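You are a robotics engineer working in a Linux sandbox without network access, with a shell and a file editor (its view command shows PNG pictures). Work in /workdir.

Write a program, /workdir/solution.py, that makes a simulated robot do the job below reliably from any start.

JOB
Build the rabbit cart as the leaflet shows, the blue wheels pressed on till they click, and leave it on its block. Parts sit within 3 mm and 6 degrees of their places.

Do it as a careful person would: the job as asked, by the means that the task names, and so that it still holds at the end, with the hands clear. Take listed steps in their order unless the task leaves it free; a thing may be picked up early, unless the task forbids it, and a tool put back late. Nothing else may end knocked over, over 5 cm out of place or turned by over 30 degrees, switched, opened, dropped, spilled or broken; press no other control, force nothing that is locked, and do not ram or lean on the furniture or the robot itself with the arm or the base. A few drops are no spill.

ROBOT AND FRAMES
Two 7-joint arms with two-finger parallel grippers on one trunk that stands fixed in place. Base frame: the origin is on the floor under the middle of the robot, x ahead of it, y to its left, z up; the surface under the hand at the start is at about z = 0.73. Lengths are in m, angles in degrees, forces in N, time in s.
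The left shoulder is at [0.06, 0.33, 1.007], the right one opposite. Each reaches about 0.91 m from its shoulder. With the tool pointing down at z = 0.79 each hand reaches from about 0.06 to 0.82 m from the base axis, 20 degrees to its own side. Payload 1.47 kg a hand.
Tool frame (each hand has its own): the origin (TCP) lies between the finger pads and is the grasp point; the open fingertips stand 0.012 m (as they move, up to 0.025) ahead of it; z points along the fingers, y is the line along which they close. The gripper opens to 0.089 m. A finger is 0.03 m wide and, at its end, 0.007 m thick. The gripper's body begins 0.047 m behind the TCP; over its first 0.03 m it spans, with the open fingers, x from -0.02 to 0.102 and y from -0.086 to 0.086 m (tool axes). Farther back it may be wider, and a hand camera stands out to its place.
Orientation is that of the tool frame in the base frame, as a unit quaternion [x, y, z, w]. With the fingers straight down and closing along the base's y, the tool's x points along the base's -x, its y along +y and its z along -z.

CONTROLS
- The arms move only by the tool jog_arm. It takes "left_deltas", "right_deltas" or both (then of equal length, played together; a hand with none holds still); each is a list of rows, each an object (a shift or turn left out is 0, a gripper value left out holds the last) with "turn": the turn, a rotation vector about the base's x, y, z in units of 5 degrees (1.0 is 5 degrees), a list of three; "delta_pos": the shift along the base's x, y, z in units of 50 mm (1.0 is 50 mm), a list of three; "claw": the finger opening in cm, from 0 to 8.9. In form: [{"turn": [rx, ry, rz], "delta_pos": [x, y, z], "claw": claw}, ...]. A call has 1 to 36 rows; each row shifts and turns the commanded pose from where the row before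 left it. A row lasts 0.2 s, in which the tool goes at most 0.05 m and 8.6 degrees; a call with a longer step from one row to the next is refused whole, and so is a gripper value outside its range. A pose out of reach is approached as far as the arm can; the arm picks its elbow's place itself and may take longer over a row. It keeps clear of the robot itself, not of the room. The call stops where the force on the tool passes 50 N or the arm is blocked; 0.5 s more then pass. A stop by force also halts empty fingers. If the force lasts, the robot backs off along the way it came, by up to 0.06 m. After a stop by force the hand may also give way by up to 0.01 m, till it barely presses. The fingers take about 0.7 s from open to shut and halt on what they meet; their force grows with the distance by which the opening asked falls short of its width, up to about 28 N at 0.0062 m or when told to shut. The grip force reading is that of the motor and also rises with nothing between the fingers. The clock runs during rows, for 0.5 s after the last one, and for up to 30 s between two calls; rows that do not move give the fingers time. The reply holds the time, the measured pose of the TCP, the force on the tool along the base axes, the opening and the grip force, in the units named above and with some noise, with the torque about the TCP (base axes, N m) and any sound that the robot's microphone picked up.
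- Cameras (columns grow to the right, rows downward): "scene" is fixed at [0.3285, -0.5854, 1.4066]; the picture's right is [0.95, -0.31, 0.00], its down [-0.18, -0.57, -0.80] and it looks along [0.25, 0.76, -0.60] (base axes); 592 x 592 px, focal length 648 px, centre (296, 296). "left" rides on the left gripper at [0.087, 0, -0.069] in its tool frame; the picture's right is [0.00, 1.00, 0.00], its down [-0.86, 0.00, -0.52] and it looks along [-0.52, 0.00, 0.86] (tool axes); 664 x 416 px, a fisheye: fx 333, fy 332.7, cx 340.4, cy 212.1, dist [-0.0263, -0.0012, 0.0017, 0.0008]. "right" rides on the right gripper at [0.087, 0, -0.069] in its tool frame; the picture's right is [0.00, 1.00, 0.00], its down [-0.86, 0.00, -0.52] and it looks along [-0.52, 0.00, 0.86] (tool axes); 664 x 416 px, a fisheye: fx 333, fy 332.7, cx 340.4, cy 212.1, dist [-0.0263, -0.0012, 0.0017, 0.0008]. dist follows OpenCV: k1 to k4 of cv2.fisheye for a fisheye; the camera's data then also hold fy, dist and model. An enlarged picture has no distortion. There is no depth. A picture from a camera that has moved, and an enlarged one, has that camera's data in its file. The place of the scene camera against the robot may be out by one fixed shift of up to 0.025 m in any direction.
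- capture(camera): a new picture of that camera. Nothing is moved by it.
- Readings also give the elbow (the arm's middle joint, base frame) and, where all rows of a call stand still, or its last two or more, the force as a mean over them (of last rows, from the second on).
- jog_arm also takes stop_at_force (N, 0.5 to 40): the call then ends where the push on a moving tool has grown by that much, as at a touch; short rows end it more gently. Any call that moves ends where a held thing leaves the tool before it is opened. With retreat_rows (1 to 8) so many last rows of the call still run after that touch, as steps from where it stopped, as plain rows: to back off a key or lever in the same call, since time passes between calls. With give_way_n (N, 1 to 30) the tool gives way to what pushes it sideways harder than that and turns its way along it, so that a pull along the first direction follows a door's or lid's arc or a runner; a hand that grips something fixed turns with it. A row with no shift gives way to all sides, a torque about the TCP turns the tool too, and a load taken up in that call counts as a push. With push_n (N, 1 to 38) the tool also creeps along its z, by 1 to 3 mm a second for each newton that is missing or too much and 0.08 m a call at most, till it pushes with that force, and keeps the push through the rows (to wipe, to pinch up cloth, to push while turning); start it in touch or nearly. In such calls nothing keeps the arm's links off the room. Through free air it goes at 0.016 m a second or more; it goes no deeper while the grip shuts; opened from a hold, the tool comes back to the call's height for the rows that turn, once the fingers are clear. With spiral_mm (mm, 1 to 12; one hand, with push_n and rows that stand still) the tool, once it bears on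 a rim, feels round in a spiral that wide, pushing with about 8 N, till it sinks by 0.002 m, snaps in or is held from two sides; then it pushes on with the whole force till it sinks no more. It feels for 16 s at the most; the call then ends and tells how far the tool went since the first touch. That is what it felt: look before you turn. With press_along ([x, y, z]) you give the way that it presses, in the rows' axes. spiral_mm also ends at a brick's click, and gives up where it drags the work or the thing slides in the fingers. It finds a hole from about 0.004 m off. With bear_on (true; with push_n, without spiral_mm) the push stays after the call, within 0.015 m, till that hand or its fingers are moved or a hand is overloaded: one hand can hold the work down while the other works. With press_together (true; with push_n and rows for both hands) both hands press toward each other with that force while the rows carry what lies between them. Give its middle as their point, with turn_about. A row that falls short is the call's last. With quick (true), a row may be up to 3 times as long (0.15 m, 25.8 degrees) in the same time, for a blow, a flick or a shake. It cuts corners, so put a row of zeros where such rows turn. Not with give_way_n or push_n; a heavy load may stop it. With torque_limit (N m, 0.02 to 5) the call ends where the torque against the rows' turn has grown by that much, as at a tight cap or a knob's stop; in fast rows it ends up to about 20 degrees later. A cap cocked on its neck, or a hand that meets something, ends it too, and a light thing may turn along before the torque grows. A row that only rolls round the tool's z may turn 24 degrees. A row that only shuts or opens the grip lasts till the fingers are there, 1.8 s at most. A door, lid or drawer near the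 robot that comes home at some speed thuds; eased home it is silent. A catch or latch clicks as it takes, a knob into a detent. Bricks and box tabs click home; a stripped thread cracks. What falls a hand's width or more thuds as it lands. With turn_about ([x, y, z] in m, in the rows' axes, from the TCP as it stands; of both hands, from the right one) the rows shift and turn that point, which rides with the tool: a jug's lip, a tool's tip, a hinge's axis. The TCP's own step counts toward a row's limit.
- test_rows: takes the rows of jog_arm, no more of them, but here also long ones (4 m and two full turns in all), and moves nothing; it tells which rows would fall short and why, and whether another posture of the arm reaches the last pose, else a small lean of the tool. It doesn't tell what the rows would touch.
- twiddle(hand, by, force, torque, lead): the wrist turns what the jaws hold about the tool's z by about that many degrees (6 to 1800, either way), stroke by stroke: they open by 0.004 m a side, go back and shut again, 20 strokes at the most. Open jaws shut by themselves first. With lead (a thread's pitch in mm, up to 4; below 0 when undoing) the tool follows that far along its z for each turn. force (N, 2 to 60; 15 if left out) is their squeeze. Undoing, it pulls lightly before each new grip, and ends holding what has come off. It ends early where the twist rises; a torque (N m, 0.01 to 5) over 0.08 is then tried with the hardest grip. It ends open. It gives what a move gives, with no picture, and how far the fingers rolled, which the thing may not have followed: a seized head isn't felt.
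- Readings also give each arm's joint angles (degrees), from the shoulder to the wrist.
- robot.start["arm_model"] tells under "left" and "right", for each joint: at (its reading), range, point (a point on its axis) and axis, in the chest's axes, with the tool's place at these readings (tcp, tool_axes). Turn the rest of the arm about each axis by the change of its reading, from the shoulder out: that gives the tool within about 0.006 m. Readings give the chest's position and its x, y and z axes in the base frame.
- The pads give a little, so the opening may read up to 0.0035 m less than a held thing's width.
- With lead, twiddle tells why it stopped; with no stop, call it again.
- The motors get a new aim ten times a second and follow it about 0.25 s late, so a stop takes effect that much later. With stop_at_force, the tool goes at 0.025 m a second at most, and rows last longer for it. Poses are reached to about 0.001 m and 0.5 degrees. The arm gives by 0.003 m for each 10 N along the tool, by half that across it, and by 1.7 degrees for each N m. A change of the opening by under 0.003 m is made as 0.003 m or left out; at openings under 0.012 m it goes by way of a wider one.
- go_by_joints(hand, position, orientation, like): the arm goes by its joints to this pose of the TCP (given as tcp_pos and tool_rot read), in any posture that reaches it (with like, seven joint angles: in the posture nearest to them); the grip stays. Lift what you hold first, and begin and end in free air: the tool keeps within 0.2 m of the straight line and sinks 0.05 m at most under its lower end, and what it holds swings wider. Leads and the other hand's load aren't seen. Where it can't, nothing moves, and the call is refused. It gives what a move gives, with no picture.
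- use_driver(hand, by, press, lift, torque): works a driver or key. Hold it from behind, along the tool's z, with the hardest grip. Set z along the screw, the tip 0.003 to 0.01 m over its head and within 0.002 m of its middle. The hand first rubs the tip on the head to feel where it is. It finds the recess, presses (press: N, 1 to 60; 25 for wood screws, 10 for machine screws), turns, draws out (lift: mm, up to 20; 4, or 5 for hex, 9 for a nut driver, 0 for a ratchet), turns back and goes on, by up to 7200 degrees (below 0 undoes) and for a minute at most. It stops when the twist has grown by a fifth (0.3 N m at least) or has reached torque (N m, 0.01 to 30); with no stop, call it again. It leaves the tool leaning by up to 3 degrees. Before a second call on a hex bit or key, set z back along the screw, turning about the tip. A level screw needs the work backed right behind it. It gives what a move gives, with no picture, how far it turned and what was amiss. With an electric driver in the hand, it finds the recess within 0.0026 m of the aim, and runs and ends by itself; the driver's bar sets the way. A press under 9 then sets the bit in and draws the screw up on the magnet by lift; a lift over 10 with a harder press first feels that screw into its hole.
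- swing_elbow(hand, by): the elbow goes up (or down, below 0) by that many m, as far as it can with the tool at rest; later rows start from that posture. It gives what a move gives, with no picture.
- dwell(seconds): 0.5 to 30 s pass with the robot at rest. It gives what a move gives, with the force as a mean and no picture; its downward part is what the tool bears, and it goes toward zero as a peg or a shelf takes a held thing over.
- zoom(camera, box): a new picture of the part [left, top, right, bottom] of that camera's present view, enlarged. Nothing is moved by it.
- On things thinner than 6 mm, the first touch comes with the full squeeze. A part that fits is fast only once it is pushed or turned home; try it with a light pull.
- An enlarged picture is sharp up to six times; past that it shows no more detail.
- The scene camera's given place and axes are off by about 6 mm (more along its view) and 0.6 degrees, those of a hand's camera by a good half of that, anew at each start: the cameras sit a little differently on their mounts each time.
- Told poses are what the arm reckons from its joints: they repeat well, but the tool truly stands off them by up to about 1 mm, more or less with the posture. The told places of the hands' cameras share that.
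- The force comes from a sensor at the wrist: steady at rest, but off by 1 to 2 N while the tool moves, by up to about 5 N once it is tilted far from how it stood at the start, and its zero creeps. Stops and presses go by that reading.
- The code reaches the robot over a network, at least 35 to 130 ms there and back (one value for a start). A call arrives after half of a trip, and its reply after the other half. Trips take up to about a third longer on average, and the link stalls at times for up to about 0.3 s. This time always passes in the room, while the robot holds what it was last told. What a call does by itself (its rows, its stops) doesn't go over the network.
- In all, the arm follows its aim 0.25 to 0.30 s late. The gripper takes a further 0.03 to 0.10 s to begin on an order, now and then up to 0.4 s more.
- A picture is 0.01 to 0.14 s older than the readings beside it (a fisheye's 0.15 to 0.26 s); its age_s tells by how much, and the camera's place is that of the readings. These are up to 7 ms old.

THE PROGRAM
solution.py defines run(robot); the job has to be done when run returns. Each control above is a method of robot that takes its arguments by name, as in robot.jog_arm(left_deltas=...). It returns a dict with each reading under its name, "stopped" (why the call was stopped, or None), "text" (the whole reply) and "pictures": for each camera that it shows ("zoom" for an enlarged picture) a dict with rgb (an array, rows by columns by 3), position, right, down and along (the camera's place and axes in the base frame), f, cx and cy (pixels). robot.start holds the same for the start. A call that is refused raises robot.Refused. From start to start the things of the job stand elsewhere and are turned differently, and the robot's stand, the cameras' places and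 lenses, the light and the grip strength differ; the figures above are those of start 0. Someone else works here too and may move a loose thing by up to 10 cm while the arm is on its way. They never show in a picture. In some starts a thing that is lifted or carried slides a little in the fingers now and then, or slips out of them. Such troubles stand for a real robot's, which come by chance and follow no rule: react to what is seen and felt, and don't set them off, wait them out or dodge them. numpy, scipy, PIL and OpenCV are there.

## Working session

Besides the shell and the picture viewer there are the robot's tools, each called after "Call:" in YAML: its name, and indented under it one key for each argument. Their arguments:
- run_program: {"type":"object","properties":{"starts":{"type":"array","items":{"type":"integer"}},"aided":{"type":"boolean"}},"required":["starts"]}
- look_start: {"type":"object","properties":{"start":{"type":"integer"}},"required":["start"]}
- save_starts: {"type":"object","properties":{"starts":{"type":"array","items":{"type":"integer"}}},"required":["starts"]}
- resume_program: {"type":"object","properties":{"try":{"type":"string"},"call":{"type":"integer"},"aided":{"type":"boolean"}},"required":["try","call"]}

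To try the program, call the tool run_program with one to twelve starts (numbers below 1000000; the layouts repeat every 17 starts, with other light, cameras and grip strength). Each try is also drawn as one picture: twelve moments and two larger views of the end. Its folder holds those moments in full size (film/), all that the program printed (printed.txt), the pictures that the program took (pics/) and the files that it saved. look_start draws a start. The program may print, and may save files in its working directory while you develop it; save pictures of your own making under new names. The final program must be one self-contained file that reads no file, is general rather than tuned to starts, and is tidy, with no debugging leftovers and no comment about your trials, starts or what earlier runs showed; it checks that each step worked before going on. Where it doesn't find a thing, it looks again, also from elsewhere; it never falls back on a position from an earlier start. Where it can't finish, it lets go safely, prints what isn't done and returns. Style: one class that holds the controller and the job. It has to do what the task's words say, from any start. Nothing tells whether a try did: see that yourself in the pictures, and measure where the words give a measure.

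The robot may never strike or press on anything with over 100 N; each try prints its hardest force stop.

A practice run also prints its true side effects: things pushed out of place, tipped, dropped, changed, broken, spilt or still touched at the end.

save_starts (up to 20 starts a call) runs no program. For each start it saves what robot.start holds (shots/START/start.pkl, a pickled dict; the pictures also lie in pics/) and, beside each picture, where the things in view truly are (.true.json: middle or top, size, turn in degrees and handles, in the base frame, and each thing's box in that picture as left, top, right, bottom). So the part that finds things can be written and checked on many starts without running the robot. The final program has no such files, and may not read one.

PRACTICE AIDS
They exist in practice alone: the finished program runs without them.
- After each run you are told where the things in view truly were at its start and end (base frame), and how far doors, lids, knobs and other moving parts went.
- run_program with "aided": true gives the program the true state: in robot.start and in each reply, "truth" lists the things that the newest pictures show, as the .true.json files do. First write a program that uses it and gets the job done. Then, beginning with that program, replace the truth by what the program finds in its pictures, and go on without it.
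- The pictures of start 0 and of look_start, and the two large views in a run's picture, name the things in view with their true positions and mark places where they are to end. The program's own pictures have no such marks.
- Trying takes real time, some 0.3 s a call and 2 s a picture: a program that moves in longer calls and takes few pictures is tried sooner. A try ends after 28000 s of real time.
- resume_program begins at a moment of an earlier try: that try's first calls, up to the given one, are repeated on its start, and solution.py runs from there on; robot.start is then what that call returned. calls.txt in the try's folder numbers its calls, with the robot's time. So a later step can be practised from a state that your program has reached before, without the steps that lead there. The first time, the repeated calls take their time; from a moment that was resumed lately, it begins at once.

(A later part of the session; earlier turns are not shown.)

```bash
cd /workdir; sed -n 400,900p solution.py | cut -c1-200 | head -c 29500
```

```text
    best = score.argmax(1)
    fine = np.arange(-3, 3.1, 0.5)
    line = pixels[:, None] + (steps[best, None] + fine)[..., None] * outward[:, None]
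    colours = np.stack([sample(view.rgb[..., k], line) for k in range(3)], -1)
    change = np.einsum("nsk,nk->ns", colours[:, 2:] - colours[:, :-2], unit(colours[:, -1] - colours[:, 0]))
    offset = steps[best] - 2.5 + 0.5 * peak(change, change[:, 1:-1].argmax(1) + 1)
    found = score.max(1) > 0.28
    return sightings(view, points, pixels + offset[:, None] * outward, outward)[found], len(points)


def board_sightings(view, reach):
    return edge_sightings(view, thing("board", np.eye(4)), [], reach)


def grid_sightings(view, reach):
    """Looks up to `reach` across the mat's grid lines for their bright ridges."""
    xs, ys = np.arange(-150, 151, 20), np.arange(-270, 271, 20)
    along_y = [(x, y + k, 0) for x in xs for y in ys[:-1] for k in (5, 10, 15)]
    along_x = [(x + k, y, 0) for x in xs[:-1] for y in ys for k in (5, 10, 15)]
    points = np.array(along_y + along_x) * MM
    directions = np.repeat([Y, X], [len(along_y), len(along_x)], axis=0)
    pixels, depth = project(view, points)
    tangent = unit(project(view, points + 0.1 * MM * directions)[0] - pixels)
    across = tangent[:, ::-1] * (1, -1)
    scale = abs(((project(view, points + MM * np.cross(directions, Z))[0] - pixels) * across).sum(1))
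    mat = cv2.erode(cv2.blur(view.likeness["mat"], (7, 7)), np.ones((9, 9), np.uint8))
    keep = in_picture(view, pixels, 8) & (sample(mat, pixels) > 0.6) & (scale > 0.6)
    if keep.sum() < 30:
        return np.zeros((0, 8)), 0
    points, pixels, tangent, across, scale = (a[keep] for a in (points, pixels, tangent, across, scale))
    grey, blur = np.log(view.rgb.mean(2) + 8), max(0.6, 0.25 * np.median(scale))
    ridges = gaussian_filter(grey, blur) - gaussian_filter(grey, 2 + 2 * blur)
    span = np.maximum(reach / MM * scale, 2)[:, None]
    steps = np.arange(-span.max() - 1, span.max() + 1, 0.5)
    line = pixels[:, None] + steps[:, None] * across[:, None]
    ridge = sum(sample(ridges, line + k * tangent[:, None]) for k in (-3, -1.5, 0, 1.5, 3)) / 5
    best = (ridge * (abs(steps) <= span)).argmax(1)
    offset = steps[0] + 0.5 * peak(ridge, best)
    found = ridge[np.arange(len(best)), best] > 0.008
    return sightings(view, points, pixels + offset[:, None] * across, across)[found], len(points)


def fit_pose(find, pose, centre, reaches, shift, tilt, axes=np.eye(3)):
    """Moves a pose till the points that find(pose, reach) gives lie in their planes.

    The pose is expected within `shift` (m) at `centre` and `tilt` (degrees) of where it starts, along `axes`.
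    Gives the pose, the share of the places tried that agree with it, and their number.
    """
    stiffness = block_diag(*(axes / np.square(spread) @ axes.T for spread in (shift, np.radians(tilt))))
    moved = np.zeros(6)
    for reach in reaches:
        seen, tried = find(pose, reach)
        if len(seen) < 8:
            return pose, 0.0, tried
        points, normals, offsets, noise = seen[:, :3], seen[:, 3:6], seen[:, 6], seen[:, 7]
        error = (points * normals).sum(1) - offsets
        slopes = np.c_[normals, np.cross(points - centre, normals)]
        step = np.zeros(6)
        for tolerance in reach * 0.6 ** np.arange(1, 7):
            weights = 0.1 / noise ** 2 / (1 + ((error + slopes @ step) / np.maximum(tolerance, noise)) ** 2)
            step = -np.linalg.solve((slopes.T * weights) @ slopes + stiffness,
                                    slopes.T @ (weights * error) + stiffness @ moved)
        pose = shifted(turned(pose, Rotation.from_rotvec(step[3:]).as_matrix(), centre), step[:3])
        centre, moved = centre + step[:3], moved + step
    agree = abs(error + slopes @ step) < 2 * noise + 0.15 * MM
    return pose, agree.sum() / tried, tried


def fit_thing(item, views, others, reach, *expected):
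    """Fits a thing's outline to the pictures; gives its pose, how well it agrees and on how many points."""
    def find(pose, within):
        seen = [edge_sightings(view, Record(pieces=item.pieces, pose=pose), others, within) for view in views]
        return np.vstack([rows for rows, _ in seen]), sum(tried for _, tried in seen)

    centre = mapped(item.pose, np.mean([part.centre for part in item.pieces], axis=0))
    reaches = [reach * 0.5 ** k for k in range(5) if reach * 0.5 ** k > MM] + [MM, 0.7 * MM]
    return fit_pose(find, item.pose, centre, reaches, *expected)


def convincing(kind):
    """The share of a thing's outline that agrees in a true fit, at the least; the rabbit's rim is corrugated."""
    return 0.48 if kind == "rabbit" else 0.55


def fit_camera(view, find, reaches, shift, tilt):
    """Moves a view's camera till the board is seen where it is; tells whether that worked."""
    camera = view.camera

    def in_old_frame(pose, reach):
        view.camera = inverse(pose) @ camera
        seen, tried = find(view, reach)
        normals = seen[:, 3:6] @ pose[:3, :3].T
        return np.c_[mapped(pose, seen[:, :3]), normals, normals @ camera[:3, 3], seen[:, 7]], tried

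    pose, agreement, _ = fit_pose(in_old_frame, np.eye(4), camera[:3, 3], reaches, shift, tilt)
    view.camera = inverse(pose) @ camera if agreement > 0.5 else camera
    return agreement > 0.5


def evidence(view, known):
    """Maps of how far each pixel speaks for a new thing of each colour (-1 to 1), and of the free depth there.

    A colour that is expected anyway says nothing: that of a known thing, the table's grey or the floor's brown.
    The flutes of corrugated card look grey, so grey counts only half against card.
    """
    def enlarged(image):
        return cv2.resize(cv2.dilate(np.float32(image).reshape(grid.shape[:2]), None), tuple(map(int, view.size)))

    grid = np.stack(np.meshgrid(*(np.arange(1.5, side, 4) for side in view.size)), -1)
    distance, expected, owner = first_hits(view, grid.reshape(-1, 2), known + view.hands)
    unknown, maps = enlarged(owner < 0), []
    for name in COLOURS:
        likeness = np.clip(view.likeness[name], 0, 1)
        support, doubt = likeness * (1 - enlarged(expected == name)), (1 - likeness) * (1 - unknown / 2)
        if name == "grey":
            support += np.clip(-3 * view.likeness["dull"], 0, 1) * (1 - enlarged(owner >= 0))
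        if name == "card":
            support *= 1 - unknown * view.floor
            doubt *= 1 - view.likeness["grey"] / 2
        maps.append(support - doubt)
    telling = (view.rgb.max(2) > 32) * (1 - enlarged(expected == "print"))
    return Record(maps=np.float16(telling * np.array(maps)), depth=enlarged(np.minimum(distance, 9)))


def cover(kind, rotations, centres, views, maps, count):
    """For each of many poses: how much of the thing's skin shows in its own colours."""
    if len(centres) * count > 100000:
        halves = zip(np.array_split(rotations, 2), np.array_split(centres, 2))
        return np.concatenate([cover(kind, *half, views, maps, count) for half in halves])
    model = SHAPES[kind]
    chosen = np.linspace(0, len(model.skin) - 1, count).astype(int)
    channels = np.array([COLOURS.index(name) for name in model.colours[chosen]])
    points = (model.skin[chosen] - model.centre) @ rotations.transpose(0, 2, 1) + centres[:, None]
    normals = model.normals[chosen] @ rotations.transpose(0, 2, 1)
    total = np.zeros(len(centres))
    for view, found in zip(views, maps):
        pixels, sight = project(view, points)[0], view.camera[:3, 3] - points
        column, row = np.clip(pixels + 0.5, 0, view.size - 1).astype(int).transpose(2, 0, 1)
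        shown = in_picture(view, pixels) & (np.linalg.norm(sight, axis=-1) < found.depth[row, column])
        total += (shown * np.maximum((normals * unit(sight)).sum(-1), 0) * found.maps[channels, row, column]).mean(1)
    return total


def guesses(kind, views, maps, random):
    """Turns and centres to start a search from, on the rays of unexplained pixels in the thing's colour."""
    channel, points = COLOURS.index(MARKS[kind]), [np.zeros((0, 3))]
    for view, found in zip(views, maps):
        spots = np.argwhere(cv2.erode(np.uint8(found.maps[channel] > 0.3), None))[:, ::-1]
        if len(spots):
            directions, eye = rays(view, random.choice(spots, 8000)), view.camera[:3, 3]
            heights = 0.11 * random.random(len(directions)) ** 2
            points.append(eye + directions * ((heights - eye[2]) / directions[:, 2])[:, None])
    points = np.vstack(points)
    points = points[(abs(points[:, :2]) < (0.22, 0.45)).all(1)]
    votes = random.random(len(points)) / 2
    for view, found in zip(views, maps):
        pixels = project(view, points)[0]
        votes += sample(np.float32(found.maps[channel]), pixels) * in_picture(view, pixels)
    points = np.repeat(points[np.argsort(-votes)[:600]], 6, axis=0)
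    rotations = Rotation.from_quat(random.normal(size=(len(points) + 1, 4))).as_matrix()[1:]
    model = SHAPES[kind]
    marks = random.choice(model.skin[model.colours == MARKS[kind]], len(points)) - model.centre
    return rotations, points - np.einsum("nij,nj->ni", rotations, marks)


def search(kind, views, known, near=None):
    """The pose in which a thing best explains the pictures, anywhere or close to `near`; else None."""
    random, model = np.random.default_rng(0), SHAPES[kind]
    maps = [evidence(view, known) for view in views]

    def scatter(rotations, centres, copies, shift, tilt):
        count = len(centres) * copies
        spread = random.random((count, 1)) * (np.arange(count) % copies > 0)[:, None]
        turns = Rotation.from_rotvec(spread * random.normal(0, np.radians(tilt), (count, 3))).as_matrix()
        rotations = turns @ np.repeat(rotations, copies, axis=0)
        centres = np.repeat(centres, copies, axis=0) + spread * random.normal(0, shift, (count, 3))
        foot = (rotations[:, 2] @ (model.corners - model.centre).T).min(1)
        centres[:, 2] = np.maximum(centres[:, 2], ground(centres) - foot)
        return rotations, centres, cover(kind, rotations, centres, views, maps, 250)

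    def fitted(rotation, centre):
        start = thing(kind, frame(rotation, centre - rotation @ model.centre))
        pose, agreement, tried = fit_thing(start, views, known, 6 * MM, 8 * MM, 15)
        area = cover(kind, pose[None, :3, :3], mapped(pose, [model.centre]), views, maps, 2000)[0]
        credible = agreement > convincing(kind) - 0.04 and tried > 40 and area > 0.03
        return Record(pose=pose, worth=agreement * area * credible)

    if near is None:
        rotations, centres = guesses(kind, views, maps, random)
        if not len(centres):
            return None
        rotations, centres, scores = scatter(rotations, centres, 1, 0, 0)
    else:
        rotations, centres, scores = scatter(near[None, :3, :3], mapped(near, [model.centre]), 2000, 15 * MM, 20)
    for keep, shift, tilt in [(60, 12, 40), (50, 10, 30), (40, 8, 25), (30, 6, 20), (20, 5, 15),
                              (16, 4, 10), (12, 3, 8), (10, 2, 6), (10, 2, 4)]:
        best = np.argsort(-scores)[:keep]
        copies = 900 // keep
        rotations, centres, scores = scatter(rotations[best], centres[best], copies, shift * MM, tilt)
        best = scores.reshape(keep, copies).argmax(1) + copies * np.arange(keep)
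        rotations, centres, scores = rotations[best], centres[best], scores[best]
    halves = [turn(axis, 180) for axis in (X, Y, Z) if near is None]
    rotations = np.array([rotation @ half for rotation in rotations for half in [np.eye(3), *halves]])
    centres = np.repeat(centres, len(halves) + 1, axis=0)
    order = np.argsort(-cover(kind, rotations, centres, views, maps, 2000))
    best = max((fitted(rotations[k], centres[k]) for k in order[:5]), key=lambda fit: fit.worth)
    flipped = [fitted(best.pose[:3, :3] @ half, mapped(best.pose, model.centre)) for half in halves]
    best = max([best, *flipped], key=lambda fit: fit.worth)
    return best.pose if best.worth else None


# ---------------------------------------------------------------- grips, places and paths

ROUND = ("axle", "wheel", "carrot")
WAY_IN = {"axle": Z, "wheel": Z, "rabbit": -Z, "carrot": -Z}
TIP = {"axle": 94 * MM * Z, "wheel": 6 * MM * Z, "rabbit": 0 * Z, "carrot": 5 * MM * Z}

# Where on the pads a grip may lie: across and behind the fingertip (mm), dislike.
# The edge of a flat thing that lies on the mat is reached only by the very tips.
PADS = [(2, 10, 0), (6, 7, 0.5), (9.5, 4.5, 1), (1, 4, 1.2), (12, 3, 3), (1, 2.5, 3.5)]
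TIPS = [(2, 10, 0), (9.5, 4.5, 0.5), (1, 1.2, 1), (8, 1.2, 1.2), (13.5, 2, 1.5), (14.5, 0.9, 2),
        (1, 0.2, 2.5), (8, 0.2, 2.7), (15.2, 0, 3.5)]

# The rabbit's edge has opposite points (x, z) on its ears, on its tab and across its body.
RABBIT_EDGES = [(-18.7, 85.6, 3.6, 81.8), (-11.1, 8, 11.1, 8), (-25.3, 23.6, 32.9, 32.1), (-25.1, 22.5, 24.9, 45.9),
                (-8.4, 0, 12.8, 56.4), (-11.1, 3.3, 31.8, 35), (15, 21.2, -28.2, 62.3), (32.5, 28.8, -29.7, 60.3),
                (-25.5, 46.5, 2.1, 91.5)]

# How a thing can be gripped: the points that the two pads touch, how much wider they open (mm), pads, dislike.
WHEEL_GRIPS = [((0, -25.5, 0), (0, 25.5, 0), 13, PADS, 0), ((0, -25.5, 0), (0, 25.5, 0), 6, PADS, 4),
               ((17, 0, -6), (17, 0, 6), 9, PADS[:3], 6)]
GRIPS = {"axle": WHEEL_GRIPS + [((0, -4, 50), (0, 4, 50), 14, PADS[:4], 6)],
         "wheel": WHEEL_GRIPS,
         "carrot": [((0, -9, 44), (0, 9, 44), 14, PADS, 0), ((0, -6, 68), (0, 6, 68), 12, PADS, 3)],
         "rabbit": [((0, -2.5, 46), (0, 2.5, 46), 19, PADS, 0)]
         + [((x, 0, z), (u, 0, w), 9, TIPS, 6) for x, z, u, w in RABBIT_EDGES]}

# How a loose thing can rest on the mat.
RESTS = {"axle": [turn(X, 104.5)], "wheel": [turn(X, -90), turn(X, 180)], "carrot": [turn(X, 90)],
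         "rabbit": [np.eye(3), turn(Y, 50), turn(X, 90), turn(X, -90)]}

# How each kind is fitted: by which hands, and with which heading and lean (of the left one) by choice.
# Gaps are mm before the place: a part begins to enter at `entry`, is looked at again at each of `stages`, and may
# fall short of one by `slack`. `play` is how well its tip must be lined up along x, y and z, and `sag` how far it
# can slide down in the fingers and still be held (all in mm).
FITTING = {
    "axle": Record(hands=["left"], style=(-90, 40), entry=86.5, stages=(104, 92, 80, 22, 3), slack=3,
                   play=(0.7, 2, 0.7), sag=10),
    "wheel": Record(hands=["right"], style=(-90, 40), entry=10, stages=(28, 15, 1), slack=2.5,
                    play=(0.6, 2, 0.6), sag=5),
    "rabbit": Record(hands=HANDS, style=(0, 20), entry=20, stages=(52, 24, 0), slack=2,
                     play=(0.5, 0.3, 2), sag=50),
    "carrot": Record(hands=HANDS, style=(-60, 30), entry=24, stages=(40, 28, 2), slack=6,
                     play=(0.8, 0.8, 2), sag=30),
    "body": Record(),
}

# The leaflet's places in the body's frame, in the order of its steps.
PLACES = [Record(name=name, kind=kind, pose=frame(rotation, np.array(origin) * MM), **vars(FITTING[kind]))
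          for name, kind, rotation, origin in [
              ("the rear axle", "axle", turn(X, 90), (45, 45, 31)),
              ("the front axle", "axle", turn(X, 90), (-45, 45, 31)),
              ("the rear blue wheel", "wheel", turn(X, -90), (45, -45, 30.4)),
              ("the front blue wheel", "wheel", turn(X, -90), (-45, -45, 30.4)),
              ("the cart in the middle of its block", "body", np.eye(3), (0, 0, 0)),
              ("the rabbit", "rabbit", np.eye(3), (-30, 0, 50)),
              ("the first carrot", "carrot", np.eye(3), (38, 15, 46)),
              ("the second carrot", "carrot", np.eye(3), (38, -15, 46))]]
FRONT_WHEEL = PLACES[3]
WHEEL_TRACK = 90 * MM


@lru_cache(maxsize=None)
def grasps(kind):
    """Tool poses in a thing's frame; each comes with its fingertips' corners and a key for its direction."""
    found = []
    for number, (first, second, spare, pads, dislike) in enumerate(GRIPS[kind]):
        across, width = unit(np.subtract(second, first)), np.linalg.norm(np.subtract(second, first))
        ahead = unit(Z - across[2] * across) if across[2] < 0.99 else X
        tips = np.array([(x, y * width / 2, finger_reach(width) - 2) for x in (-15, 15) for y in (-1, 1)]) * MM
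        sides = (1,) if kind in ROUND and not across[2] else (1, -1)
        for side, angle, (x, back, awkward), edge in product(sides, range(0, 360, 10), pads, (-1, 1)):
            rotation = np.column_stack([np.cross(side * across, ahead), side * across, ahead]) @ turn(Y, angle)
            origin = np.add(first, second) / 2 - rotation @ (edge * x, 0, finger_reach(width) - back)
            pose = frame(rotation, origin * MM)
            found.append(Record(pose=pose, tips=mapped(pose, tips), width=width, opening=width + spare,
                                dislike=dislike + awkward, key=(number, side, angle)))
    return found


def rolls(kind, pose):
    """The poses that a thing's symmetry makes alike, one of them with a level y axis."""
    if kind not in ROUND:
        return pose[None]
    axis = pose[:3, 2]
    level = unit(np.cross(axis, Z if abs(axis[2]) < 0.9 else X))
    base = frame(np.column_stack([np.cross(level, axis), level, axis]), pose[:3, 3])
    return np.array([base @ frame(turn(Z, angle)) for angle in range(0, 360, 10)])


def before(pose, place, gap):
    """The pose that lies `gap` mm before another on the way into a place."""
    return shifted(pose, -gap * MM * pose[:3, :3] @ WAY_IN[place.kind])


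def offset_from(part, pose):
    """A part against a pose: the gap along its way in, the miss of its tip across that, and the angle."""
    way, tip = pose[:3, :3] @ WAY_IN[part.kind], TIP[part.kind]
    miss = mapped(pose, tip) - mapped(part.pose, tip)
    angle = (angle_between(part.pose[:3, 2], pose[:3, 2]) if part.kind in ROUND
             else np.linalg.norm(turn_between(part.pose, pose)))
    return Record(gap=miss @ way / MM, miss=np.linalg.norm(miss - (miss @ way) * way) / MM, angle=angle)


def resting(kind, rotation, spot):
    model = SHAPES[kind]
    return frame(rotation, np.r_[spot[:2] - (rotation @ model.centre)[:2], -(model.corners @ rotation[2]).min()])


def holder_of(part):
    """The stand under a part that is found upright."""
    along = part.pose[:3, 2] if part.kind in ("axle", "wheel") else -part.pose[:3, 1]
    rotation = np.eye(3) if part.kind == "carrot" else turn(Z, np.degrees(np.arctan2(along[0], -along[1])))
    upright = abs(part.pose[2, 2]) < 0.15 if part.kind in ("axle", "wheel") else part.pose[2, 2] > 0.95
    return [thing(part.kind + " holder", frame(rotation, part.pose[:3, 3] * (1, 1, 0)))] if upright else []


def skin_of(things):
    return np.vstack([mapped(item.pose, SHAPES[item.kind].skin) for item in things])


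def hand_fits(pose, width, points, margin):
    """Whether the hand keeps clear of points and ground: the fingers by `margin`, the rest by 3 mm more."""
    pieces = hand_pieces(round(width))
    for group, room in ((pieces[:4], margin), (pieces[4:], margin + 3 * MM)):
        corners = mapped(pose, np.vstack([part.corners for part in group]))
        if (corners[:, 2] - ground(corners)).min() < room or touches(group, pose, points, room):
            return False
    return True


def wrist_of(tools):
    return tools[..., :3, 3] - 0.247 * tools[..., :3, 2]


def within_reach(shoulder, tools):
    """Whether the stretched arm is long enough for these tool poses."""
    arm, pointing = wrist_of(tools) - shoulder, tools[..., :3, 2]
    return np.hypot((arm * pointing).sum(-1), np.linalg.norm(np.cross(arm, pointing), axis=-1) - 0.076) < 0.64


def way_out(part, others, tool, width):
    """The shift after which a held part can best go straight up; it may lie under something."""
    points = np.vstack([skin_of([part])[::3], mapped(tool, shape(hand_pieces(round(width))[:6], 7).skin)])
    points = points[depth_in(others, points) < -0.5 * MM]

    def snag(shift):
        steps = np.vstack([np.linspace(0, 1, 15)[:, None] * shift, shift + np.linspace(0, 0.08, 20)[:, None] * Z])
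        return np.maximum(depth_in(others, (points + steps[:, None]).reshape(-1, 3)) - 0.5 * MM, 0).sum()

    shifts = [np.zeros(3)]
    if snag(shifts[0]) > 2 * MM:
        shifts += [turn(Z, heading) @ turn(Y, lean) @ Z * length * MM
                   for heading, lean, length in product(range(0, 360, 30), (45, 70, 87), (12, 25, 45, 70))]
    return min(shifts, key=lambda shift: snag(shift) + 0.05 * np.linalg.norm(shift))


def heading_of(pose, bearing):
    """A tool's lean from straight down as a rotation vector, and its heading within half a turn of `bearing`."""
    lean = Rotation.from_matrix(swing(-Z, pose[:3, 2]))
    x = lean.inv().apply(pose[:3, 0])
    return lean.as_rotvec(), (np.degrees(np.arctan2(x[1], x[0])) - bearing + 180) % 360 - 180 + bearing


def between(start, end, bearing, step, degrees):
    """Evenly spaced tool poses after `start` up to `end`; the wrist turns the way that avoids its stop."""
    (lean, heading), (last_lean, last_heading) = heading_of(start, bearing), heading_of(end, bearing)
    if np.linalg.norm(turn_between(start, end)) < 10:
        last_heading = heading + (last_heading - heading + 180) % 360 - 180
    sweep = abs(last_heading - heading) + np.degrees(np.linalg.norm(last_lean - lean))
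    way = end[:3, 3] - start[:3, 3]
    count = int(max(np.linalg.norm(way) / step, sweep / degrees)) + 1
    return [frame(Rotation.from_rotvec(lean + share * (last_lean - lean)).as_matrix()
                  @ tool_axes(heading + share * (last_heading - heading), 0), start[:3, 3] + share * way)
            for share in np.arange(1, count + 1) / count]


# ---------------------------------------------------------------- controller and job

SIDE = {"left": 1, "right": -1}
OTHER = {"left": "right", "right": "left"}
REST_JOINTS = {"left": [-15, 35, 0, 85, -40, 70, 90], "right": [15, 35, 0, 85, 40, 70, -90]}
BOARD_HEIGHT = 0.75
NARROW = 14
THIN = 8
WIDE = 0.4
SPRING_BACK = 0.7 * MM
DROOP = 5
WORST_COST = 45
ATTEMPTS = 14
REPEATS = 4

# Wide views of the left hand (the right one's mirror them): heading, lean, position, centre and size of the view.
OUTLOOKS = [(-90, 50, (-0.05, 0.33, 0.18), (0, 0.08), 0.6), (-90, 18, (-0.04, 0.23, 0.2), (0, 0.14), 0.46)]
FURTHER_OUTLOOKS = [(-90, 0, (-0.03, 0.35, 0.24), (0, 0.3), 0.55),
                    (-20, 20, (-0.17, 0.14, 0.22), (0.02, 0.1), 0.5),
                    (-90, 25, (-0.15, 0.15, 0.22), (-0.08, 0.02), 0.45),
                    (-90, 30, (0.08, 0.2, 0.2), (0.08, 0.04), 0.45)]


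class CartBuilder:
    """Drives the two arms and builds the cart. A step that goes wrong raises RuntimeError and is tried again."""

    def __init__(self, robot):
        self.robot = robot
        self.state = dict(robot.start)
        self.to_board = {hand: frame(origin=(0, 0, -BOARD_HEIGHT)) for hand in HANDS}
        self.mount = {hand: np.eye(4) for hand in HANDS}
        self.cast = {hand: np.zeros(2) for hand in HANDS}
        self.lens = {}
        for hand in HANDS:
            picture = robot.start["pictures"][hand]
            self.lens[hand] = Record(camera=inverse(self.told(hand)) @ camera_of(picture), f=picture["f"],
                                     middle=np.array([picture["cx"], picture["cy"]]),
                                     size=np.array(picture["rgb"].shape[1::-1]))
        self.fixtures = [thing("board", np.eye(4)), thing("leaflet", np.eye(4))]
        self.parts = []
        self.body = self.block = self.held = None
        self.clicked = set()
        self.failed_picks = []

    # ------------------------------------------------------------ readings

    def call(self, control, **arguments):
        reply = getattr(self.robot, control)(**arguments)
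        self.state.update(reply)
        self.carry()
        if self.held and (self.width(self.held.hand) < self.held.width - 4
                          or "left the tool" in (reply["stopped"] or "")):
            self.check_hold()
        return reply

    def check_hold(self):
        """Lets the fingers come to rest; unless they shut, the part has only slid to where it is thinner."""
        self.state.update(self.robot.dwell(seconds=1))
        self.held.width = self.width(self.held.hand)
        if self.held.width < 2:
            kind, self.held = self.held.part.kind, None
            raise RuntimeError(f"the {kind} slipped out of the fingers")

    def carry(self):
        if self.held:
            self.held.part.pose = self.tool(self.held.hand) @ self.held.grip

    def told(self, hand):
        return frame(Rotation.from_quat(self.state[f"{hand}_tool_rot"]).as_matrix(), self.state[f"{hand}_tcp_pos"])

    def tool(self, hand):
        return self.to_board[hand] @ self.told(hand)

    def width(self, hand):
        return self.state[f"{hand}_width"] / MM

    def force(self, hand):
        return self.to_board[hand][:3, :3] @ self.state[f"{hand}_force"]

    def shoulder(self, hand):
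        return mapped(self.to_board[hand], np.add(self.state["chest position"], (0.06, 0.33 * SIDE[hand], 0)))

    def bearing(self, hand):
        x, y, _ = -self.shoulder(hand)
        return np.degrees(np.arctan2(y, x))

    def things(self, without=None):
        return [item for item in self.fixtures + self.parts if item is not without]

    def obstacles(self, without=None):
        return skin_of(self.things(without))

    # ------------------------------------------------------------ moves

    def row(self, hand, shift, rotation=(0, 0, 0)):
        to_base = self.to_board[hand][:3, :3].T
        return {"delta_pos": (to_base @ shift / 0.05).tolist(), "turn": (to_base @ rotation / 5).tolist()}

    def rows(self, hand, waypoints, step, degrees):
        poses = [self.tool(hand)]
        for waypoint in waypoints:
            poses += between(poses[-1], waypoint, self.bearing(hand), step, degrees)
        return [self.row(hand, b[:3, 3] - a[:3, 3], turn_between(a, b)) for a, b in zip(poses, poses[1:])]

    def move(self, hand, *waypoints, step=0.03, **options):
        """Goes through poses in straight lines; tells whether it got through without a stop."""
        rows = self.rows(hand, waypoints, step, 7) + [{}, {}]
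        return not any(self.call("jog_arm", **{f"{hand}_deltas": rows[k:k + 36]}, **options)["stopped"]
                       for k in range(0, len(rows), 36))

    def feel(self, hand, goal, force=4):
        """Goes slowly, and stops at a touch."""
        return self.move(hand, goal, step=4 * MM, stop_at_force=force)
```

Call:
run_program:
  starts: [202,203,204,205,206,207,208,209,210,211]

```text
start 202: the program ran to its end; ended at 553 s after 381 calls; force stops 0; side effects: none; picture: runs/061_start202/film.png
truly, at the start (base frame, m): red wheel axle middle [0.41, 0.205, 0.775], turned 90.0 degrees; wooden carrot middle [0.5, -0.24, 0.787], turned -90.0 degrees; red wheel axle middle [0.41, 0.06, 0.775], turned 90.0 degrees; wooden carrot middle [0.575, -0.24, 0.787], turned -90.0 degrees; rabbit driver middle [0.411, -0.195, 0.796], turned -90.0 degrees; blue wheel middle [0.41, -0.061, 0.775], turned -64.0 degrees; blue wheel middle [0.41, -0.126, 0.775], turned -64.0 degrees; cart body middle [0.56, 0.0, 0.798], turned -90.0 degrees; cart board middle [0.515, 0.0, 0.757], turned -90.0 degrees
truly, at the end (base frame, m): red wheel axle middle [0.514, 0.002, 0.78], turned -168.0 degrees; wooden carrot middle [0.597, -0.015, 0.833], turned -90.0 degrees; red wheel axle middle [0.604, 0.002, 0.78], turned -161.0 degrees; wooden carrot middle [0.597, 0.014, 0.833], turned -90.0 degrees; rabbit driver middle [0.53, 0.0, 0.846], turned -91.0 degrees; blue wheel middle [0.604, -0.044, 0.78], turned 0.0 degrees; blue wheel middle [0.514, -0.044, 0.78], turned 179.0 degrees; cart body middle [0.559, 0.0, 0.798], turned -90.0 degrees; cart board middle [0.515, 0.0, 0.757], turned -90.0 degrees
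Mishap: the wheel has slid too far in the fingers.
The rabbit cart is built.

start 203: the program ran to its end; ended at 504 s after 351 calls; force stops 0; side effects: none; picture: runs/061_start203/film.png
truly, at the start (base frame, m): red wheel axle middle [0.46, 0.255, 0.775], turned 90.0 degrees; wooden carrot middle [0.55, -0.19, 0.787], turned -90.0 degrees; red wheel axle middle [0.46, 0.11, 0.775], turned 90.0 degrees; wooden carrot middle [0.625, -0.19, 0.787], turned -90.0 degrees; rabbit driver middle [0.461, -0.145, 0.796], turned -90.0 degrees; blue wheel middle [0.46, -0.011, 0.775], turned -64.0 degrees; blue wheel middle [0.46, -0.076, 0.775], turned -64.0 degrees; cart body middle [0.61, 0.05, 0.798], turned -90.0 degrees
truly, at the end (base frame, m): red wheel axle middle [0.567, 0.052, 0.78], turned -174.0 degrees; wooden carrot middle [0.65, 0.036, 0.833], turned -90.0 degrees; red wheel axle middle [0.657, 0.052, 0.78], turned -173.0 degrees; wooden carrot middle [0.649, 0.066, 0.833], turned -100.0 degrees; rabbit driver middle [0.582, 0.051, 0.846], turned -89.0 degrees; blue wheel middle [0.657, 0.006, 0.78], turned 1.0 degrees; blue wheel middle [0.567, 0.006, 0.78], turned 0.0 degrees; cart body middle [0.611, 0.051, 0.798], turned -90.0 degrees; cart board middle [0.565, 0.05, 0.757], turned -90.0 degrees
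The rabbit cart is built.

start 204: the program ran to its end; ended at 493 s after 339 calls; force stops 0; side effects: none; picture: runs/061_start204/film.png
truly, at the start (base frame, m): red wheel axle middle [0.51, 0.255, 0.775], turned 90.0 degrees; wooden carrot middle [0.6, -0.19, 0.787], turned -90.0 degrees; red wheel axle middle [0.51, 0.11, 0.775], turned 90.0 degrees; wooden carrot middle [0.675, -0.19, 0.787], turned -90.0 degrees; rabbit driver middle [0.511, -0.145, 0.796], turned -90.0 degrees; blue wheel middle [0.51, -0.011, 0.775], turned -64.0 degrees; blue wheel middle [0.51, -0.076, 0.775], turned -64.0 degrees; cart body middle [0.66, 0.05, 0.798], turned -90.0 degrees; cart board middle [0.615, 0.05, 0.757], turned -90.0 degrees
truly, at the end (base frame, m): red wheel axle middle [0.614, 0.051, 0.78], turned -178.0 degrees; wooden carrot middle [0.697, 0.034, 0.833], turned -80.0 degrees; red wheel axle middle [0.704, 0.051, 0.78], turned -165.0 degrees; wooden carrot middle [0.697, 0.065, 0.833], turned -100.0 degrees; rabbit driver middle [0.63, 0.05, 0.846], turned -90.0 degrees; blue wheel middle [0.704, 0.005, 0.78], turned 0.0 degrees; blue wheel middle [0.613, 0.005, 0.78], turned 173.0 degrees; cart body middle [0.659, 0.05, 0.798], turned -90.0 degrees; cart board middle [0.615, 0.05, 0.757], turned -90.0 degrees
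The rabbit cart is built.

start 205: the program ran to its end; ended at 467 s after 332 calls; force stops 0; side effects: none; picture: runs/061_start205/film.png
truly, at the start (base frame, m): red wheel axle middle [0.51, 0.105, 0.775], turned 90.0 degrees; wooden carrot middle [0.6, -0.34, 0.787], turned -90.0 degrees; red wheel axle middle [0.51, -0.04, 0.775], turned 90.0 degrees; wooden carrot middle [0.675, -0.34, 0.787], turned -90.0 degrees; rabbit driver middle [0.511, -0.295, 0.796], turned -90.0 degrees; blue wheel middle [0.51, -0.161, 0.775], turned -64.0 degrees; blue wheel middle [0.51, -0.226, 0.775], turned -64.0 degrees; cart body middle [0.66, -0.1, 0.798], turned -90.0 degrees; cart board middle [0.615, -0.1, 0.757], turned -90.0 degrees
truly, at the end (base frame, m): red wheel axle middle [0.615, -0.099, 0.78], turned -173.0 degrees; wooden carrot middle [0.697, -0.115, 0.833], turned -90.0 degrees; red wheel axle middle [0.704, -0.099, 0.78], turned -176.0 degrees; wooden carrot middle [0.698, -0.085, 0.833], turned -100.0 degrees; rabbit driver middle [0.631, -0.1, 0.846], turned -90.0 degrees; blue wheel middle [0.704, -0.145, 0.78], turned 180.0 degrees; blue wheel middle [0.616, -0.145, 0.78], turned -180.0 degrees; cart body middle [0.66, -0.1, 0.798], turned -90.0 degrees; cart board middle [0.615, -0.1, 0.757], turned -90.0 degrees
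The rabbit cart is built.

start 206: the program ran to its end; ended at 513 s after 360 calls; force stops 0; side effects: none; picture: runs/061_start206/film.png
truly, at the start (base frame, m): red wheel axle middle [0.61, 0.205, 0.775], turned 90.0 degrees; wooden carrot middle [0.7, -0.24, 0.787], turned -90.0 degrees; red wheel axle middle [0.61, 0.06, 0.775], turned 90.0 degrees; wooden carrot middle [0.775, -0.24, 0.787], turned -90.0 degrees; rabbit driver middle [0.611, -0.195, 0.796], turned -90.0 degrees; blue wheel middle [0.61, -0.061, 0.775], turned -64.0 degrees; blue wheel middle [0.61, -0.126, 0.775], turned -64.0 degrees
truly, at the end (base frame, m): red wheel axle middle [0.715, 0.001, 0.78], turned -174.0 degrees; wooden carrot middle [0.799, -0.014, 0.833], turned -80.0 degrees; red wheel axle middle [0.806, 0.002, 0.78], turned 1.0 degrees; wooden carrot middle [0.799, 0.016, 0.833], turned -111.0 degrees; rabbit driver middle [0.732, 0.0, 0.846], turned -89.0 degrees; blue wheel middle [0.807, -0.044, 0.78], turned 1.0 degrees; blue wheel middle [0.716, -0.045, 0.78], turned -180.0 degrees; cart body middle [0.761, 0.0, 0.798], turned -89.0 degrees; cart board middle [0.715, 0.0, 0.757], turned -90.0 degrees
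The rabbit cart is built.

start 207: the program ran to its end; ended at 476 s after 334 calls; force stops 0; side effects: none; picture: runs/061_start207/film.png
truly, at the start (base frame, m): red wheel axle middle [0.56, 0.255, 0.775], turned 90.0 degrees; wooden carrot middle [0.65, -0.19, 0.787], turned -90.0 degrees; red wheel axle middle [0.56, 0.11, 0.775], turned 90.0 degrees; wooden carrot middle [0.725, -0.19, 0.787], turned -90.0 degrees; rabbit driver middle [0.561, -0.145, 0.796], turned -90.0 degrees; blue wheel middle [0.56, -0.011, 0.775], turned -64.0 degrees; blue wheel middle [0.56, -0.076, 0.775], turned -64.0 degrees; cart body middle [0.71, 0.05, 0.798], turned -90.0 degrees; cart board middle [0.665, 0.05, 0.757], turned -90.0 degrees
truly, at the end (base frame, m): red wheel axle middle [0.665, 0.052, 0.78], turned -164.0 degrees; wooden carrot middle [0.748, 0.035, 0.833], turned -89.0 degrees; red wheel axle middle [0.755, 0.052, 0.78], turned -166.0 degrees; wooden carrot middle [0.748, 0.065, 0.833], turned -90.0 degrees; rabbit driver middle [0.681, 0.05, 0.846], turned -90.0 degrees; blue wheel middle [0.755, 0.006, 0.78], turned 0.0 degrees; blue wheel middle [0.665, 0.006, 0.78], turned 0.0 degrees; cart body middle [0.71, 0.05, 0.798], turned -90.0 degrees; cart board middle [0.665, 0.05, 0.757], turned -90.0 degrees
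The rabbit cart is built.

start 208: the program ran to its end; ended at 465 s after 331 calls; force stops 0; side effects: none; picture: runs/061_start208/film.png
truly, at the start (base frame, m): red wheel axle middle [0.56, 0.255, 0.775], turned 90.0 degrees; wooden carrot middle [0.65, -0.19, 0.787], turned -90.0 degrees; red wheel axle middle [0.56, 0.11, 0.775], turned 90.0 degrees; wooden carrot middle [0.725, -0.19, 0.787], turned -90.0 degrees; rabbit driver middle [0.561, -0.145, 0.796], turned -90.0 degrees; blue wheel middle [0.56, -0.011, 0.775], turned -64.0 degrees; blue wheel middle [0.56, -0.076, 0.775], turned -64.0 degrees; cart body middle [0.71, 0.05, 0.798], turned -90.0 degrees; cart board middle [0.665, 0.05, 0.757], turned -90.0 degrees
truly, at the end (base frame, m): red wheel axle middle [0.663, 0.052, 0.78], turned -175.0 degrees; wooden carrot middle [0.746, 0.065, 0.833], turned -90.0 degrees; red wheel axle middle [0.754, 0.05, 0.78], turned 176.0 degrees; wooden carrot middle [0.746, 0.035, 0.833], turned -79.0 degrees; rabbit driver middle [0.679, 0.05, 0.846], turned -92.0 degrees; blue wheel middle [0.753, 0.004, 0.78], turned 0.0 degrees; blue wheel middle [0.662, 0.006, 0.78], turned 179.0 degrees; cart body middle [0.708, 0.05, 0.798], turned -91.0 degrees; cart board middle [0.665, 0.05, 0.757], turned -90.0 degrees
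The rabbit cart is built.

start 209: the program ran to its end; ended at 461 s after 327 calls; force stops 0; side effects: none; picture: runs/061_start209/film.png
truly, at the start (base frame, m): red wheel axle middle [0.51, 0.205, 0.775], turned 90.0 degrees; wooden carrot middle [0.6, -0.24, 0.787], turned -90.0 degrees; red wheel axle middle [0.51, 0.06, 0.775], turned 90.0 degrees; wooden carrot middle [0.675, -0.24, 0.787], turned -90.0 degrees; rabbit driver middle [0.511, -0.195, 0.796], turned -90.0 degrees; blue wheel middle [0.51, -0.061, 0.775], turned -64.0 degrees; blue wheel middle [0.51, -0.126, 0.775], turned -64.0 degrees; cart body middle [0.66, 0.0, 0.798], turned -90.0 degrees; cart board middle [0.615, 0.0, 0.757], turned -90.0 degrees
truly, at the end (base frame, m): red wheel axle middle [0.614, 0.002, 0.78], turned -175.0 degrees; wooden carrot middle [0.696, -0.015, 0.833], turned -90.0 degrees; red wheel axle middle [0.704, 0.001, 0.78], turned -177.0 degrees; wooden carrot middle [0.697, 0.015, 0.833], turned -90.0 degrees; rabbit driver middle [0.63, 0.001, 0.846], turned -90.0 degrees; blue wheel middle [0.703, -0.045, 0.78], turned 2.0 degrees; blue wheel middle [0.614, -0.044, 0.78], turned 180.0 degrees; cart body middle [0.659, 0.0, 0.798], turned -90.0 degrees; cart board middle [0.615, 0.0, 0.757], turned -90.0 degrees
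The rabbit cart is built.

start 210: the program ran to its end; ended at 509 s after 366 calls; force stops 0; side effects: none; picture: runs/061_start210/film.png
truly, at the start (base frame, m): red wheel axle middle [0.61, 0.205, 0.775], turned 90.0 degrees; wooden carrot middle [0.7, -0.24, 0.787], turned -90.0 degrees; red wheel axle middle [0.61, 0.06, 0.775], turned 90.0 degrees; wooden carrot middle [0.775, -0.24, 0.787], turned -90.0 degrees; rabbit driver middle [0.611, -0.195, 0.796], turned -90.0 degrees; blue wheel middle [0.61, -0.061, 0.775], turned -64.0 degrees; blue wheel middle [0.61, -0.126, 0.775], turned -64.0 degrees
truly, at the end (base frame, m): red wheel axle middle [0.714, 0.002, 0.78], turned -168.0 degrees; wooden carrot middle [0.798, -0.014, 0.833], turned -90.0 degrees; red wheel axle middle [0.805, 0.001, 0.78], turned 1.0 degrees; wooden carrot middle [0.797, 0.015, 0.833], turned -100.0 degrees; rabbit driver middle [0.73, 0.0, 0.846], turned -89.0 degrees; blue wheel middle [0.806, -0.045, 0.78], turned 1.0 degrees; blue wheel middle [0.714, -0.044, 0.78], turned 1.0 degrees; cart body middle [0.76, 0.0, 0.798], turned -90.0 degrees; cart board middle [0.715, 0.0, 0.757], turned -90.0 degrees
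The rabbit cart is built.

start 211: the program ran to its end; ended at 476 s after 325 calls; force stops 0; side effects: none; picture: runs/061_start211/film.png
truly, at the start (base frame, m): red wheel axle middle [0.51, 0.155, 0.775], turned 90.0 degrees; wooden carrot middle [0.6, -0.29, 0.787], turned -90.0 degrees; red wheel axle middle [0.51, 0.01, 0.775], turned 90.0 degrees; wooden carrot middle [0.675, -0.29, 0.787], turned -90.0 degrees; rabbit driver middle [0.511, -0.245, 0.796], turned -90.0 degrees; blue wheel middle [0.51, -0.111, 0.775], turned -64.0 degrees; blue wheel middle [0.51, -0.176, 0.775], turned -64.0 degrees; cart body middle [0.66, -0.05, 0.798], turned -90.0 degrees; cart board middle [0.615, -0.05, 0.757], turned -90.0 degrees
truly, at the end (base frame, m): red wheel axle middle [0.614, -0.049, 0.78], turned -165.0 degrees; wooden carrot middle [0.698, -0.064, 0.833], turned -80.0 degrees; red wheel axle middle [0.704, -0.048, 0.78], turned -166.0 degrees; wooden carrot middle [0.697, -0.034, 0.833], turned -100.0 degrees; rabbit driver middle [0.63, -0.05, 0.846], turned -90.0 degrees; blue wheel middle [0.704, -0.094, 0.78], turned -180.0 degrees; blue wheel middle [0.615, -0.095, 0.78], turned 1.0 degrees; cart body middle [0.659, -0.05, 0.798], turned -89.0 degrees; cart board middle [0.615, -0.05, 0.757], turned -90.0 degrees
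The rabbit cart is built.
```

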